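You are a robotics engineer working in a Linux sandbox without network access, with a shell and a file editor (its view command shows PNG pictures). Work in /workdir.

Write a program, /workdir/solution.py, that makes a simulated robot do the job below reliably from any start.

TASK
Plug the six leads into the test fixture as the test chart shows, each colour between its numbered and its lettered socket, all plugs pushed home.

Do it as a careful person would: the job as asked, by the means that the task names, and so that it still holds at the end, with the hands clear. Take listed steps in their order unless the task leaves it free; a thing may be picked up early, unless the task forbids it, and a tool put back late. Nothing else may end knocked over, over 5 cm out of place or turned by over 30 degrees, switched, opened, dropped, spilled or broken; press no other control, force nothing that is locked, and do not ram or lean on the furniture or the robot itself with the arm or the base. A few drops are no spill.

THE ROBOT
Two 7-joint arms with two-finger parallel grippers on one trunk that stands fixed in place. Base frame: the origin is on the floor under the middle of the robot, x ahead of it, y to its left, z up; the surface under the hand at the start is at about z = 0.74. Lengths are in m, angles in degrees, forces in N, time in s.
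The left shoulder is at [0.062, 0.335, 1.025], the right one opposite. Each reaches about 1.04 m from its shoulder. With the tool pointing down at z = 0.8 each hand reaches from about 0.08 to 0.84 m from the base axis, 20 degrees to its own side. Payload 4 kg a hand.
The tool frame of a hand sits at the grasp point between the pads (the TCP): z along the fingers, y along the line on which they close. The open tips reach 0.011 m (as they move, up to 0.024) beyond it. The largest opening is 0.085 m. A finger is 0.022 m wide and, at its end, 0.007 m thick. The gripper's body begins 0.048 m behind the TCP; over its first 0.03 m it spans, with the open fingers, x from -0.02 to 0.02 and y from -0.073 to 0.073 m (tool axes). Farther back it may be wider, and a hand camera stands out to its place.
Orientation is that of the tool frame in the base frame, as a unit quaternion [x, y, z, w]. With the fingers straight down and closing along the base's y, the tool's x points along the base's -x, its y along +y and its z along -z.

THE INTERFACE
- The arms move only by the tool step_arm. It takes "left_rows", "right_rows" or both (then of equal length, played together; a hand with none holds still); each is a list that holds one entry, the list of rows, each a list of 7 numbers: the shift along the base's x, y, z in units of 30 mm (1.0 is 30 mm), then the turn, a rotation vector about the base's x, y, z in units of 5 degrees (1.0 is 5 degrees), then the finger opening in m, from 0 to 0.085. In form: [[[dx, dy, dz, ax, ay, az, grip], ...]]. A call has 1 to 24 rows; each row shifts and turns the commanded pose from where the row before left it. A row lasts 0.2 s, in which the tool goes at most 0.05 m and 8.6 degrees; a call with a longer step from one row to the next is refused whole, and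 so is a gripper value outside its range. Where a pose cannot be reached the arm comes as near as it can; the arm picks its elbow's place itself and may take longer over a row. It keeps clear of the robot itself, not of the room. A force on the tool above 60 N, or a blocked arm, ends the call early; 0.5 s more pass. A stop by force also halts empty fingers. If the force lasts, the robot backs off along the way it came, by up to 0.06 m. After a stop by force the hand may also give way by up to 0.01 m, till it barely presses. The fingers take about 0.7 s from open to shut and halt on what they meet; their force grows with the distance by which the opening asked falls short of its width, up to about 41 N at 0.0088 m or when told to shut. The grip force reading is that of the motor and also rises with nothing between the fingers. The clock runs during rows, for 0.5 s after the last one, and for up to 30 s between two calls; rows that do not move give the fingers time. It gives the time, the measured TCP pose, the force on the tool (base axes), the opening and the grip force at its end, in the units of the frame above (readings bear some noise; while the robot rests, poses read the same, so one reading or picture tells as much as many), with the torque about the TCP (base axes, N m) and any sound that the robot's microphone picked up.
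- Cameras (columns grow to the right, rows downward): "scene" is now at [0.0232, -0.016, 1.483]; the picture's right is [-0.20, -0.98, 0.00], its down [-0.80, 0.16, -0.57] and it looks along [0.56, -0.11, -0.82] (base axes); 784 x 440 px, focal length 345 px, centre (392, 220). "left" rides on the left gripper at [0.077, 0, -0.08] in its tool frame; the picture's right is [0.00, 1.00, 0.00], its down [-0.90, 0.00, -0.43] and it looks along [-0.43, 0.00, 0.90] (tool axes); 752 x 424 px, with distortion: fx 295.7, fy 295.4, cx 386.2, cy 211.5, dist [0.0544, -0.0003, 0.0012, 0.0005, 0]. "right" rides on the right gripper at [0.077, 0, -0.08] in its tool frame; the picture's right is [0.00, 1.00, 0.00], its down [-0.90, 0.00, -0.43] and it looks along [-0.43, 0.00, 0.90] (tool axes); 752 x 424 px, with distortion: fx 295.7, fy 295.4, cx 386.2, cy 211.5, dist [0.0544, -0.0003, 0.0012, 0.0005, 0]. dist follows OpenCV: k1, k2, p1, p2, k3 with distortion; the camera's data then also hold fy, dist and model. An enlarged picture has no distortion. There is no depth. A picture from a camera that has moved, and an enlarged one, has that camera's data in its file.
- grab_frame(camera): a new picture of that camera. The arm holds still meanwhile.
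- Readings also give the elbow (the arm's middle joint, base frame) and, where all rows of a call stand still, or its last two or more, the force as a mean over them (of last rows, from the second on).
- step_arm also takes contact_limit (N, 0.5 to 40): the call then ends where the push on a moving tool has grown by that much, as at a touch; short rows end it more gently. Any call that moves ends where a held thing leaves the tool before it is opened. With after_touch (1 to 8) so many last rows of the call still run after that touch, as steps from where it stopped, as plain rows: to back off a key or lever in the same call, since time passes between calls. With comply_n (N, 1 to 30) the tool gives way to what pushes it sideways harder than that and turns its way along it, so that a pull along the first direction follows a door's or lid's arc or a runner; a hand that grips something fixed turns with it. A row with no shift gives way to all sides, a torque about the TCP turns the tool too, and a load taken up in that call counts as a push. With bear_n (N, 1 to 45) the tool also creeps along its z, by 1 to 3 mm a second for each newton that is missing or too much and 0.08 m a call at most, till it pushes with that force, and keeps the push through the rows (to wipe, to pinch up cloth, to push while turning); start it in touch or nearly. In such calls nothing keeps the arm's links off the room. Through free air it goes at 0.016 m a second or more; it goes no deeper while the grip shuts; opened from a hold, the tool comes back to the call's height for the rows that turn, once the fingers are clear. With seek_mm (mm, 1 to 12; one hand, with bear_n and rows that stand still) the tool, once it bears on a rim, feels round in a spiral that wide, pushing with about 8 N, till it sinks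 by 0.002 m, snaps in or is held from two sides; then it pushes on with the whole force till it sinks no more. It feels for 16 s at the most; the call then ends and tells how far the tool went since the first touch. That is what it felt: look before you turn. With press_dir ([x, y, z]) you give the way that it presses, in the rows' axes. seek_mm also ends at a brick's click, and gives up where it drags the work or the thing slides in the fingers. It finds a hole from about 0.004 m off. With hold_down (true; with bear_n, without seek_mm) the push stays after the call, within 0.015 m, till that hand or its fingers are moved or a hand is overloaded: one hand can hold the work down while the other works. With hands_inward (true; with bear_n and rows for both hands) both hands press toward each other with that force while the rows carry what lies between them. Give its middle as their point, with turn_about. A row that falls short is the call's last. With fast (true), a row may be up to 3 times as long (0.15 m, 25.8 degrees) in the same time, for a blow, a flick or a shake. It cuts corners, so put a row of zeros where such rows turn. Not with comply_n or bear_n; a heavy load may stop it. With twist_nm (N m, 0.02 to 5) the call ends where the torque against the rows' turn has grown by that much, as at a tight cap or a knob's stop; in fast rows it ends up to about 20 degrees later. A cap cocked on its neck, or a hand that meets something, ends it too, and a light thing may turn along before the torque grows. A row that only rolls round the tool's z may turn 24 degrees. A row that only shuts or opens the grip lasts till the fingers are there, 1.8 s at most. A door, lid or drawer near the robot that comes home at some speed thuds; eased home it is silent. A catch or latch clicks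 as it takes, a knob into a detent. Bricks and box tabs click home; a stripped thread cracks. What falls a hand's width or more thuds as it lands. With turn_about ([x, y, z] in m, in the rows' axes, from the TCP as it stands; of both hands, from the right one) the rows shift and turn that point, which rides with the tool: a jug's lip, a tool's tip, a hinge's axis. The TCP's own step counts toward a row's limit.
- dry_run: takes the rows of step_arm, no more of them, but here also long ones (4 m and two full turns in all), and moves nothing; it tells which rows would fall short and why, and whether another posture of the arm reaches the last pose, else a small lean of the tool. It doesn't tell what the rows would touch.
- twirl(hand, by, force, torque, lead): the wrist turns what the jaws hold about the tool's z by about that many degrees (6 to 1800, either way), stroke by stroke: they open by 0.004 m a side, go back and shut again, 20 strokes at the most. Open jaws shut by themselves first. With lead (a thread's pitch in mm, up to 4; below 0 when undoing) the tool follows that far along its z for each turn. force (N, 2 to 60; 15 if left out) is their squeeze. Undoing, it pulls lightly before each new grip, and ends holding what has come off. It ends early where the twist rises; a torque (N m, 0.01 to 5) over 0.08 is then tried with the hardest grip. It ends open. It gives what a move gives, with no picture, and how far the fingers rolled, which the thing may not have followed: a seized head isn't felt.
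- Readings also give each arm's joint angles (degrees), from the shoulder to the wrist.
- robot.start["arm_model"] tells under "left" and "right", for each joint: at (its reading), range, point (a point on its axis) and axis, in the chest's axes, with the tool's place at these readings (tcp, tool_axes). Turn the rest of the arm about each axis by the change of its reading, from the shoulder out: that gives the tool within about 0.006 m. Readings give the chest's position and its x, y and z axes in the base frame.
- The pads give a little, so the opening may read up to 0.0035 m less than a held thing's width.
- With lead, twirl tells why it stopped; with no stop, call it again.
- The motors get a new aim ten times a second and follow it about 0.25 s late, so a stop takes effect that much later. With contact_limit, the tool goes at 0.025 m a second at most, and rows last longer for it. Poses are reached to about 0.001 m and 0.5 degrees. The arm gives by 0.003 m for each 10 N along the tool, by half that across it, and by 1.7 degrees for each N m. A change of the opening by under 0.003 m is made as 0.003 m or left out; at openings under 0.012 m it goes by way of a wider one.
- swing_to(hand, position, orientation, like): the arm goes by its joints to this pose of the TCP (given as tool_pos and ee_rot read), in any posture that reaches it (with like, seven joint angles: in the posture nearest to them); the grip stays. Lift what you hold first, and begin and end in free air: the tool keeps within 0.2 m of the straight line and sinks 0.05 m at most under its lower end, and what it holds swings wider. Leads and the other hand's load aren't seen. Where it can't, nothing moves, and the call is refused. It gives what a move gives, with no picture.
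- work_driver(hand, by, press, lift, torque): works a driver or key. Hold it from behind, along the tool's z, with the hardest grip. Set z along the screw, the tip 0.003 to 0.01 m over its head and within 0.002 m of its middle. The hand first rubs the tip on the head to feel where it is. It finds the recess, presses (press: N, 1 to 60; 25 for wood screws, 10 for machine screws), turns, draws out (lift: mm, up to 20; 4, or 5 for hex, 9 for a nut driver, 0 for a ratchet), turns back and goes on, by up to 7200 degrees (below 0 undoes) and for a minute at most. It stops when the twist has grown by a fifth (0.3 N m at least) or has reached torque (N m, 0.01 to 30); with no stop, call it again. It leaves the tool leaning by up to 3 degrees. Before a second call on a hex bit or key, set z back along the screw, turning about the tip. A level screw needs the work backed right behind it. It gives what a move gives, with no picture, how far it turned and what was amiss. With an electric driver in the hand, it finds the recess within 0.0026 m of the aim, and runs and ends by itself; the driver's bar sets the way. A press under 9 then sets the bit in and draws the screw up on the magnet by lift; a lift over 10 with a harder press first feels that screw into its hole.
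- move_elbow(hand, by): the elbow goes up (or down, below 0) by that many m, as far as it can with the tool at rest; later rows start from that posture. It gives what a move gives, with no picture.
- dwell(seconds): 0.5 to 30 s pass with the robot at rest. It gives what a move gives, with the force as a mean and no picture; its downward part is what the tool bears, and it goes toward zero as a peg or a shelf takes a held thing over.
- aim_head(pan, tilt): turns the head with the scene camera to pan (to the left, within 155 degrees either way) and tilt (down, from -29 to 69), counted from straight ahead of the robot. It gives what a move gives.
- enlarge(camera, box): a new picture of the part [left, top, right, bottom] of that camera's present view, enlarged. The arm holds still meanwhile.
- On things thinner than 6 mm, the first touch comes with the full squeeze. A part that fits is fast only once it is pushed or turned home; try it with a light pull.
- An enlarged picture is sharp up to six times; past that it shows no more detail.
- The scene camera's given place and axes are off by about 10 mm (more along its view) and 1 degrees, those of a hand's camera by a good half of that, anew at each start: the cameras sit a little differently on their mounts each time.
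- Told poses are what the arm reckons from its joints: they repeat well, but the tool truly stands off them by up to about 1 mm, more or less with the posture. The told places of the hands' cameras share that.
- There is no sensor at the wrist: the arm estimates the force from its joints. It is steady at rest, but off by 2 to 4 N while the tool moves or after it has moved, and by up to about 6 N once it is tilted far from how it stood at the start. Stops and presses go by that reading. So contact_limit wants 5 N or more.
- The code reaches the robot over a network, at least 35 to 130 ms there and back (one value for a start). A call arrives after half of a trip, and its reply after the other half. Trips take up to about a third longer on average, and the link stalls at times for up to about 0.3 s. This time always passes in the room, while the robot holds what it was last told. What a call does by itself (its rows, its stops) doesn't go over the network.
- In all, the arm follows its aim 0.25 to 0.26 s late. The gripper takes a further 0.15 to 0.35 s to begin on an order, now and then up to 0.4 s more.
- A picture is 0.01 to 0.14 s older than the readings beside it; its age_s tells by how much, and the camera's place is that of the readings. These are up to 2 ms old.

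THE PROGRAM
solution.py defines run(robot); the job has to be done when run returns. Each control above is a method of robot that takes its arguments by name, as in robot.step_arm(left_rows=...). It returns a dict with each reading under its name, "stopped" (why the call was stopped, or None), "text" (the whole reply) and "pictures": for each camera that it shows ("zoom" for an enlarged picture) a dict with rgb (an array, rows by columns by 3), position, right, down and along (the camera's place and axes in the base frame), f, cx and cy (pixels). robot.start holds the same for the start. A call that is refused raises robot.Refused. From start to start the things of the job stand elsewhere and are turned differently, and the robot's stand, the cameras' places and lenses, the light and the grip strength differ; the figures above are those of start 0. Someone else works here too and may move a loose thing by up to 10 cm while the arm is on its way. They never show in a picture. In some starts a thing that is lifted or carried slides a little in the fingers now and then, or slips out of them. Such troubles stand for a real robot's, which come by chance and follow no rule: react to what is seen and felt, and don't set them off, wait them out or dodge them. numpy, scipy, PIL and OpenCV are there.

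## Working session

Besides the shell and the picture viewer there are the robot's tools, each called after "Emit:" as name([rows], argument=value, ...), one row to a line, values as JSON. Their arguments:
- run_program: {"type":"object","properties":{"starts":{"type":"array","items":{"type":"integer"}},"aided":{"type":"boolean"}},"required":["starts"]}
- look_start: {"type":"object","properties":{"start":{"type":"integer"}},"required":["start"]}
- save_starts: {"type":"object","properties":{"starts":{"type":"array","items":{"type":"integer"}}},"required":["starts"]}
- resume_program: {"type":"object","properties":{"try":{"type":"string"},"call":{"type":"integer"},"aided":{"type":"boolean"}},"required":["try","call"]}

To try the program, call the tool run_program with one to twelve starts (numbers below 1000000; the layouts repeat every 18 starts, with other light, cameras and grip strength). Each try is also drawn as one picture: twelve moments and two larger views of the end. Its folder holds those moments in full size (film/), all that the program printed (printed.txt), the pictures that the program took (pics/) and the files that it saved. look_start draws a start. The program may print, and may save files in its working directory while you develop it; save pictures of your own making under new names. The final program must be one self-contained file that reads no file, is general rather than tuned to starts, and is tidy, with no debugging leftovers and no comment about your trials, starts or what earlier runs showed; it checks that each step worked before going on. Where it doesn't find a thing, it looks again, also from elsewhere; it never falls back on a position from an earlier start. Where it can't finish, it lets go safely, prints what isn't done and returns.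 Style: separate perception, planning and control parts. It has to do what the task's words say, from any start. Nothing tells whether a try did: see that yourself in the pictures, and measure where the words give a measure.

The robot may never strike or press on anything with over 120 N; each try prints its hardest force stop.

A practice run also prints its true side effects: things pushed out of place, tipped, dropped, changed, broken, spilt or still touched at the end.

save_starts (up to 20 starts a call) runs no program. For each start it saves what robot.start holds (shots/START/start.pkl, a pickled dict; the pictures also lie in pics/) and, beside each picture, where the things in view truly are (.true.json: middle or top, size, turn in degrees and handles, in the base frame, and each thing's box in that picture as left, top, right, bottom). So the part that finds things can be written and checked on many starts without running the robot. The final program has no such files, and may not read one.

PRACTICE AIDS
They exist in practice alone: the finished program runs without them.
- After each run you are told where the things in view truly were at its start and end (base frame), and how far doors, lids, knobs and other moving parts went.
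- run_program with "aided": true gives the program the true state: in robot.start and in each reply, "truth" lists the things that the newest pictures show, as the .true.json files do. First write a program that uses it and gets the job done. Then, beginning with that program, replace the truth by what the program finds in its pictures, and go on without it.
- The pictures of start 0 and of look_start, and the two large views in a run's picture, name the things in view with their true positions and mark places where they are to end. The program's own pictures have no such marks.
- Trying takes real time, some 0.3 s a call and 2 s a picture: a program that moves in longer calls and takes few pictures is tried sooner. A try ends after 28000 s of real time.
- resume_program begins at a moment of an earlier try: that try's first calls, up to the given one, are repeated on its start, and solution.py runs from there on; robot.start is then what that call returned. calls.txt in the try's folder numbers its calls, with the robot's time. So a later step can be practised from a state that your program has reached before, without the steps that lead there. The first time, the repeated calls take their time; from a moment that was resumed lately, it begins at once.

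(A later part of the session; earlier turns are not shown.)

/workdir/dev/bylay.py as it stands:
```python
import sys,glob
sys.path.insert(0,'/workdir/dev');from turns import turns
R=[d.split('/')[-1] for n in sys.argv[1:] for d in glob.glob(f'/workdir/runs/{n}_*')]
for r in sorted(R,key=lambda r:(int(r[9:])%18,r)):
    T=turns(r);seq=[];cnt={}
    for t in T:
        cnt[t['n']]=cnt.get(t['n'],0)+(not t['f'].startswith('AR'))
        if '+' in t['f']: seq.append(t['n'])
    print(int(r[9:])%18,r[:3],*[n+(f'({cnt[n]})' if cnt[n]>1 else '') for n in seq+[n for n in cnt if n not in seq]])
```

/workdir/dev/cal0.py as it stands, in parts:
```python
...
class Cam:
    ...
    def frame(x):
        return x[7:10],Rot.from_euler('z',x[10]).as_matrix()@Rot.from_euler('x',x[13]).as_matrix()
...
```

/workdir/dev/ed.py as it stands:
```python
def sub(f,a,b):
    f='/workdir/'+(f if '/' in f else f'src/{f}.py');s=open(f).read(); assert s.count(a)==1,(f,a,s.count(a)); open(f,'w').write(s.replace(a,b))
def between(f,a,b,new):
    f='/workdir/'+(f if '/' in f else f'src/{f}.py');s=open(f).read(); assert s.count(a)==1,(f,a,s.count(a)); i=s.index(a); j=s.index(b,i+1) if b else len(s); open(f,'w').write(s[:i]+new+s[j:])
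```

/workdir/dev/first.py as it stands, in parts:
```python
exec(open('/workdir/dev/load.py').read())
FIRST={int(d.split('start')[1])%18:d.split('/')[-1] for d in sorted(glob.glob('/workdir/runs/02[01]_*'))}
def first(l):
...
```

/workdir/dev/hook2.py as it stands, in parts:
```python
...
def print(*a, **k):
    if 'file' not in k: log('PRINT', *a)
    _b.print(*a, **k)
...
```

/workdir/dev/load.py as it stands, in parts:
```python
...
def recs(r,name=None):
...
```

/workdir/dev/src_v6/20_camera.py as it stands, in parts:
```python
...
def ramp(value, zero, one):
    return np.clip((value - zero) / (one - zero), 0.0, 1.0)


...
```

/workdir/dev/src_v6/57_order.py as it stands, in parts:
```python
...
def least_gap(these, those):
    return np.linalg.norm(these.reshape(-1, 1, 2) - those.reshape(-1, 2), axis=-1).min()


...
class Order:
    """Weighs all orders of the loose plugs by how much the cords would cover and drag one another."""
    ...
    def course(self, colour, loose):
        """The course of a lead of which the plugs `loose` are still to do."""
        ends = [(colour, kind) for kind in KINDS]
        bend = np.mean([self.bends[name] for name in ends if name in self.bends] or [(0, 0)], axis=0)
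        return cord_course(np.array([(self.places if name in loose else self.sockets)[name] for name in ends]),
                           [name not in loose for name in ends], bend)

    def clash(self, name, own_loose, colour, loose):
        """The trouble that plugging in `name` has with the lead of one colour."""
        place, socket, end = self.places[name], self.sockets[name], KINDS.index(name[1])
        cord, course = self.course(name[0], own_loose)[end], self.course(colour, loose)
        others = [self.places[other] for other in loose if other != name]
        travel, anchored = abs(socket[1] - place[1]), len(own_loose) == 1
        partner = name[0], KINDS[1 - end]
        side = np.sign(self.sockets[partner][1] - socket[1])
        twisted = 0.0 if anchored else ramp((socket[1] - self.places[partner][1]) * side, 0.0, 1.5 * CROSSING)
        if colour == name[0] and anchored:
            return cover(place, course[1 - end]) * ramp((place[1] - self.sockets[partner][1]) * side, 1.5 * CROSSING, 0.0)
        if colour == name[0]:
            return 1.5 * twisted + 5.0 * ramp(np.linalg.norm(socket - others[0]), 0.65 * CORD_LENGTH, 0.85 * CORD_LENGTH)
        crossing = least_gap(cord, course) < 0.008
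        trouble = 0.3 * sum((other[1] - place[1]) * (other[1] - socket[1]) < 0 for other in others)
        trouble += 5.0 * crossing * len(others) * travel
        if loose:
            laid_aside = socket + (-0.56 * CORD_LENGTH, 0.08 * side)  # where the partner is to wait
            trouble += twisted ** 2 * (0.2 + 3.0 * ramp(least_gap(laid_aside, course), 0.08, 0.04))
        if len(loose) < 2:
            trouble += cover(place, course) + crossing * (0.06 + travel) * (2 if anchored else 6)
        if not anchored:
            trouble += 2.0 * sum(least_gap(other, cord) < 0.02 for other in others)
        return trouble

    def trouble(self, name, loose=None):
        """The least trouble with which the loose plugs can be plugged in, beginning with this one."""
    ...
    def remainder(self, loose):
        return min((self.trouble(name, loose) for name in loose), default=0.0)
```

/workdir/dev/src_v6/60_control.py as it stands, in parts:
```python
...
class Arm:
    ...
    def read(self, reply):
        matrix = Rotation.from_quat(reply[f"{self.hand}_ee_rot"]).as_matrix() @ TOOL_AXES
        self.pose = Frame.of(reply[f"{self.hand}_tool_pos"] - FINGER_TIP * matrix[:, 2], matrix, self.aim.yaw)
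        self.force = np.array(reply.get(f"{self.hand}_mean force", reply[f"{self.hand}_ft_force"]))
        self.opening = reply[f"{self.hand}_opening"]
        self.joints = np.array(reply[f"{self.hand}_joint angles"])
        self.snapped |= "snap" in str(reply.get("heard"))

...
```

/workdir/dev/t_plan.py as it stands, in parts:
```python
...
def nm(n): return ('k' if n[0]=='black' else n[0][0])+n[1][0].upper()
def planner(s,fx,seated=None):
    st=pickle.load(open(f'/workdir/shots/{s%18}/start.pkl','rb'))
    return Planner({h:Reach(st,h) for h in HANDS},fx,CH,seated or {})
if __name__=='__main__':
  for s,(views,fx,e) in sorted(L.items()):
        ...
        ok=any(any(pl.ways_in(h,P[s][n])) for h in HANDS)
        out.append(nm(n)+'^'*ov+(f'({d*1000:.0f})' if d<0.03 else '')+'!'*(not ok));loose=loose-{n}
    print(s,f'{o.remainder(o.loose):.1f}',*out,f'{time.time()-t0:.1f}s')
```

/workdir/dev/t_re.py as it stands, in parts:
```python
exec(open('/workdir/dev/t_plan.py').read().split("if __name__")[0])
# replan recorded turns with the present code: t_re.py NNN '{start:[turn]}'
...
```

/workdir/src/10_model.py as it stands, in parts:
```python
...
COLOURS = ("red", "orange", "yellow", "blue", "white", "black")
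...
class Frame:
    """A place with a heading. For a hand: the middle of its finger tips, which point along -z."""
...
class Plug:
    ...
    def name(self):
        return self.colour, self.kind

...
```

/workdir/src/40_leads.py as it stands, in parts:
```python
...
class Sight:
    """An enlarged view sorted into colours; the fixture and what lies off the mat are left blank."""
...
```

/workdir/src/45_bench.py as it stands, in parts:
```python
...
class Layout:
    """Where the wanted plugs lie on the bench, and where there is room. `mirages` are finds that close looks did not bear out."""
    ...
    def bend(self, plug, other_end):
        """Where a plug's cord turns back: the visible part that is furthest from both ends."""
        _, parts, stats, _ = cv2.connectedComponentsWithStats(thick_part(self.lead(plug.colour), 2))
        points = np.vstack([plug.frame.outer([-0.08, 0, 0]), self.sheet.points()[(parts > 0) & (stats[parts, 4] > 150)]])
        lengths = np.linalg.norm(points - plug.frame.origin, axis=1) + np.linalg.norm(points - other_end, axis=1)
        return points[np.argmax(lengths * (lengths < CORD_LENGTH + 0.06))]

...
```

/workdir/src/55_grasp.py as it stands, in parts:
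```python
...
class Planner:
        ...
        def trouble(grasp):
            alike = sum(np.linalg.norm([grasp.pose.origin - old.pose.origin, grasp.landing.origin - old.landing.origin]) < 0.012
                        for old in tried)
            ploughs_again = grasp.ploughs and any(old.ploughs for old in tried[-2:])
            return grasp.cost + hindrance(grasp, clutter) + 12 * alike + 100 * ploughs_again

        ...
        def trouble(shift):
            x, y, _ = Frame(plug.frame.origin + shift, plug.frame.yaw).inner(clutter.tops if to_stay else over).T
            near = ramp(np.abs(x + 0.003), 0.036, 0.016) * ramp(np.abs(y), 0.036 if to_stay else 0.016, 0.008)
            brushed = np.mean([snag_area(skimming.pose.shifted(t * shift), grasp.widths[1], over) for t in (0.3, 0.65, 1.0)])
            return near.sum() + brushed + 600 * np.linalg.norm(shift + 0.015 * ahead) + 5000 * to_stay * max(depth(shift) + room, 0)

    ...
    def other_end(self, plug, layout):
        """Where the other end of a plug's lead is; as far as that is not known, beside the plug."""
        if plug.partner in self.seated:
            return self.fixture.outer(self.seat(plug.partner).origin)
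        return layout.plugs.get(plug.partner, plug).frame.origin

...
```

View /workdir/dev/a.png

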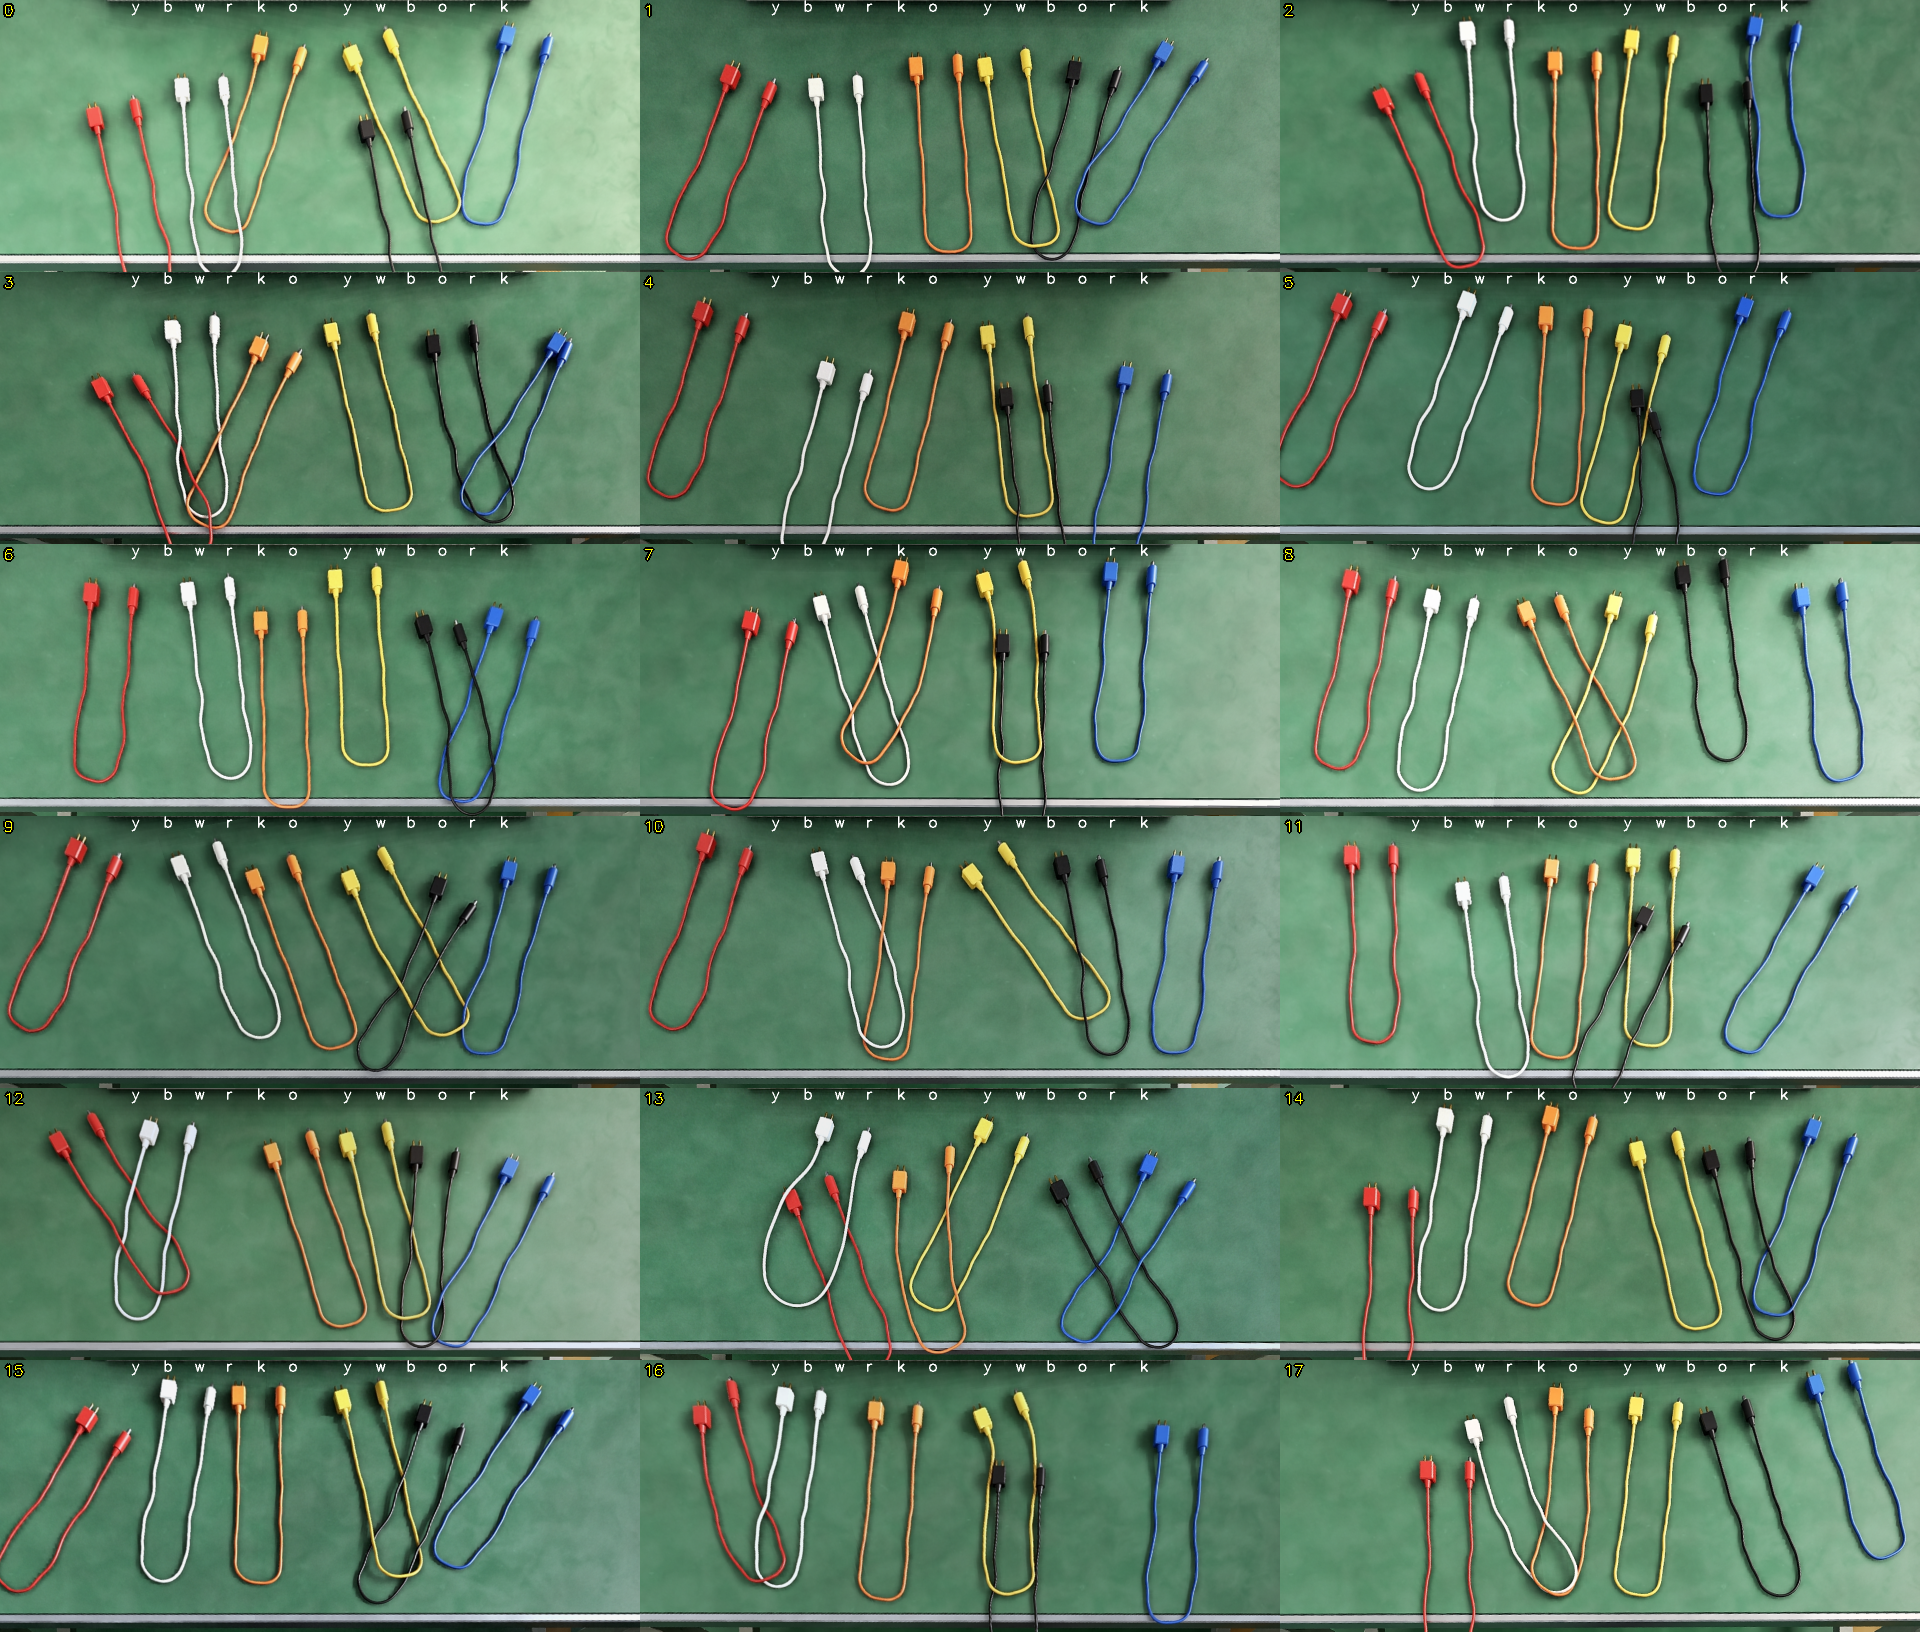

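```bash
cd /workdir && cat > dev/t_ord2.py <<'E'
exec(open('/workdir/dev/t_plan.py').read().split("if __name__")[0])
# orders planned from the first surveys of runs 020/021
f='/workdir/dev/ord2.pkl'
if not os.path.exists(f):
    D={}
    for d in sorted(glob.glob('/workdir/runs/02[01]_*')):
        r=d.split('/')[-1];o=next(recs(r,'layout'))[2];fx=o[1];lay=Layout([Sight(x.view,fx,o[2]) for x in o[0]],fx,o[2],set());lay.plugs=o[4]
        pl=planner(int(r[9:]),fx)
        D[int(r[9:])]=(fx.origin,fx.yaw,{n:(p.frame.origin,p.frame.yaw,lay.bend(p,pl.other_end(p,lay))) for n,p in o[4].items()})
    pickle.dump(D,open(f,'wb'))
for s,(o,y,ps) in sorted(pickle.load(open(f,'rb')).items(),key=lambda i:i[0]%18):
    pl=planner(s,Frame(o,y));o=Order(pl,type('L',(),dict(plugs={n:Plug(*n,Frame(*p[:2])) for n,p in ps.items()},bend=lambda s,p,o:ps[p.name][2]))());loose=o.loose;out=[]
    while loose:
        n=min(loose,key=lambda n:o.trouble(n,loose));leads={c:tuple((c,k) for k in KINDS if (c,k) in loose) for c in COLOURS}
        d=min([least_gap(o.places[n],o.course(c,l)[1-KINDS.index(n[1])] if c==n[0] else o.course(c,l)) for c,l in leads.items() if len(l)<2]+[1])
        out.append(nm(n)+(f'({d*1000:.0f})' if d<0.025 else ''));loose=loose-{n}
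    print(s%18,f'{o.remainder(o.loose):.1f}',*out)
E
python3 dev/t_ord2.py > /tmp/o1.txt; python3 - <<'E'
exec(open('dev/ed.py').read())
sub('57_order','''            trouble += 2.0 * sum(least_gap(other, cord) < 0.02 for other in others)
''','''            trouble += 2.0 * sum(least_gap(other, cord) < 0.02 for other in others)
            hooked = least_gap(self.course(name[0], own_loose), course) < 0.015  # would draw the loose ends together
            trouble += 25.0 * hooked * bool(loose) * max(travel - 0.1, 0.0)
''')
E
python3 dev/t_ord2.py > /tmp/o2.txt; paste -d'|' /tmp/o1.txt /tmp/o2.txt
```

```text
0 21.3 kB yB oB oT wT yT(12) kT wB(19) bB bT(7) rT rB|0 24.9 kB yB oB oT wT yT(12) kT wB(19) rT rB bB bT(7)
1 14.8 oB oT kB wT yT yB wB(19) kT(15) bB bT rT rB|1 19.0 yB oB oT wT yT(17) kB wB(19) kT(15) rT rB bB bT
1 14.8 oB oT kB wT yT yB wB(19) kT(15) bB bT rT rB|1 19.0 yB oB oT wT yT(16) kB wB(19) kT(15) rT rB bB bT
2 11.8 yB oB oT wT yT(6) kT(20) wB bB bT kB rT rB|2 11.8 yB oB oT wT yT(6) wB kT(20) bB bT kB rT rB
3 16.7 oT wT yT kT oB kB yB wB(22) bB bT rT rB|3 18.8 kB oT wT yT kT oB yB wB(22) rT rB bB bT
3 16.5 yB oT kT oB kB wT yT wB(22) bB bT rT rB|3 18.7 kB yB oT kT oB wT yT wB(22) rT rB bB bT
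4 15.1 kB oB oT kT wT yT wB yB bB bT rT rB|4 16.1 kB oB oT kT wT yT wB yB rT rB bB bT
5 16.3 oT kB wT yT yB kT oB(24) wB bB(19) bT rT rB|5 20.5 oT kT kB wT yT yB oB(24) wB bB(19) bT rT rB
5 15.4 oT wT yT yB kT kB oB wB bB(19) bT rT rB|5 19.6 yB kB oB oT wT yT(4) kT(22) wB bB(19) bT rT rB
6 16.3 yB oB oT kB wT yT(19) wB kT(8) bB bT rT rB(22)|6 16.3 kB yB oB oT wT yT(19) wB kT(8) rT rB(22) bB bT
7 21.2 kB oB oT kT yB wB wT yT(6) bB(11) bT rT rB|7 24.5 oT wT yB yT(6) kB oB(19) kT wB(24) bB(11) bT rT rB
7 21.2 kB oB oT kT yB wB wT yT(6) bB(9) bT rT rB|7 24.8 yB oT wT yT(6) kB oB(16) kT wB(24) bB(9) bT rT rB
8 24.4 kB yT yB oB oT wT(3) wB kT bB bT rT rB|8 27.1 kB yB oT oB wT wB yT(12) kT rT rB bB bT
9 16.5 yB oB oT wT yT(22) kT(20) kB wB bB bT rT rB|9 16.5 yB oB oT wT yT(22) kB wB kT(20) rT rB bB bT
9 14.4 wT yT yB oB kT(23) kB oT wB bB bT rT rB|9 15.9 yB oB oT wT yT(22) wB kB kT(20) rT rB bB bT
10 15.0 yB kB wT oB oT yT kT(15) wB(22) bB bT rT rB|10 18.0 yB kB wT oB oT yT wB(22) kT(15) rT rB bB bT
11 16.2 kB yB oB oT wT yT(5) kT wB bB bT rT rB|11 17.4 kB yB oB oT wT yT(5) kT wB rT rB bB bT
12 21.7 oB oT kB wT yT yB kT(11) wB(4) bB bT rT rB|12 21.7 kB oB oT wT yT yB wB(4) kT(11) rT rB bB bT
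12 19.4 oB oT kB wT yT yB kT(10) wB(5) bB bT rT rB|12 20.4 kB yB oB oT wT yT(13) wB(5) kT(10) rT rB bB bT
13 22.6 oB yB wT kT kB oT wB rT rB yT(5) bB bT|13 24.9 wT kB oB yB kT oT wB rT rB yT(5) bB bT
14 12.8 oT wT yT yB kT kB oB wB(14) bB bT rT rB|14 13.3 kB oT wT yT yB kT oB wB(14) rT rB bB bT
15 14.5 oT wT yT yB kT kB oB(13) wB(18) bB bT rT rB|15 16.1 yB oB oT wB wT yT(12) kB kT(10) rT rB bB bT
16 14.5 kB oB oT wT yT yB kT wB(19) bB bT rT rB|16 17.0 kB oB oT kT wT yT yB wB(19) rT rB bB bT
17 17.0 kB wT oB oT yT kT(4) wB rT rB yB bB bT|17 18.8 kB oT wT yT kT oB(19) wB rT rB yB bB bT
```

```bash
cd /workdir && python3 - <<'E'
exec(open('dev/ed.py').read())
between('57_order','''            hooked = least_gap(''','''        return trouble

    def trouble''','''            hooked = ramp(least_gap(self.course(name[0], own_loose), course), 0.05, 0.02)  # draws loose ends together
            trouble += 35.0 * hooked * bool(loose) * max(travel - 0.17, 0.0)
''')
E
python3 dev/t_ord2.py
```

```text
0 22.5 kB yB oB oT wT yT(12) kT wB(19) rT rB bB bT(7)
1 19.0 yB oB oT wT yT(17) wB(19) kB kT(15) rT rB bB bT
1 19.1 yB oB oT wT yT(16) wB(19) kB kT(15) rT rB bB bT
2 12.4 yB oB oT wT yT(6) wB bB bT kB kT(20) rT rB
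3 18.8 oT kB wT yT kT oB yB wB(22) rT rB bB bT
3 18.7 yB oT kB kT oB wT yT wB(22) rT rB bB bT
4 15.1 kB oB oT wT kT yT wB yB rT rB bB bT
5 19.5 oT wT kT kB yT yB oB(24) wB bB(19) bT rT rB
5 19.1 oT wT kT kB yT oB yB wB bB(19) bT rT rB
6 16.5 yB oB oT kB wT yT(19) wB kT(8) rT rB(22) bB bT
7 22.5 kB oB oT kT yB wB wT yT(6) bB(11) bT rT rB
7 22.5 kB oB oT kT yB wB wT yT(6) bB(9) bT rT rB
8 27.1 yB oT kB oB wT wB yT(12) kT rT rB bB bT
9 17.2 wT yB kB oB oT yT(22) wB kT(20) rT rB bB bT
9 16.6 wT yB kB oB oT yT(22) wB kT(20) rT rB bB bT
10 16.8 yB kB wT oB oT yT wB(22) kT(15) rT rB bB bT
11 16.4 kB yB wT oB oT yT(5) kT wB rT rB bB bT
12 22.9 yB oB oT kB wT yT(11) wB(4) kT(11) rT rB bB bT
12 20.4 kB yB oB oT wT yT(13) wB(5) kT(10) rT rB bB bT
13 23.3 oB yB wT kB kT oT wB rT rB yT(5) bB bT
14 14.3 oT kB wT yT yB kT oB wB(14) rT rB bB bT
15 16.6 yB oT wB wT yT(12) kB kT oB(13) rT rB bB bT
16 15.8 kB oB oT kT wT yT yB wB(19) rT rB bB bT
17 18.4 kB wT oB oT yT wB kT(4) rT rB yB bB bT
```

```bash
cd /workdir && cp -r src dev/src_v7 && cat dev/build.sh && dev/build.sh && wc solution.py
```

```text
#!/bin/bash
cd /workdir
if [ "$1" = final ]; then cat src/*.py > solution.py; else cat src/*.py dev/hook.py dev/hook2.py > solution.py; fi
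python3 -m pyflakes solution.py 2>/dev/null; (cd /tmp && python3 -c "exec(open('/workdir/solution.py').read())") && wc -l solution.py
2234 solution.py
  2234  13200 116653 solution.py
```

```bash
cd /workdir; df -h /workdir | tail -1; du -sh runs; free -m
```

```text
/dev/vda        252G  8.1G   74G  10% /
6.4G	runs
               total        used        free      shared  buff/cache   available
Mem:            3984         385        3452          13         404        3599
Swap:              0           0           0
```

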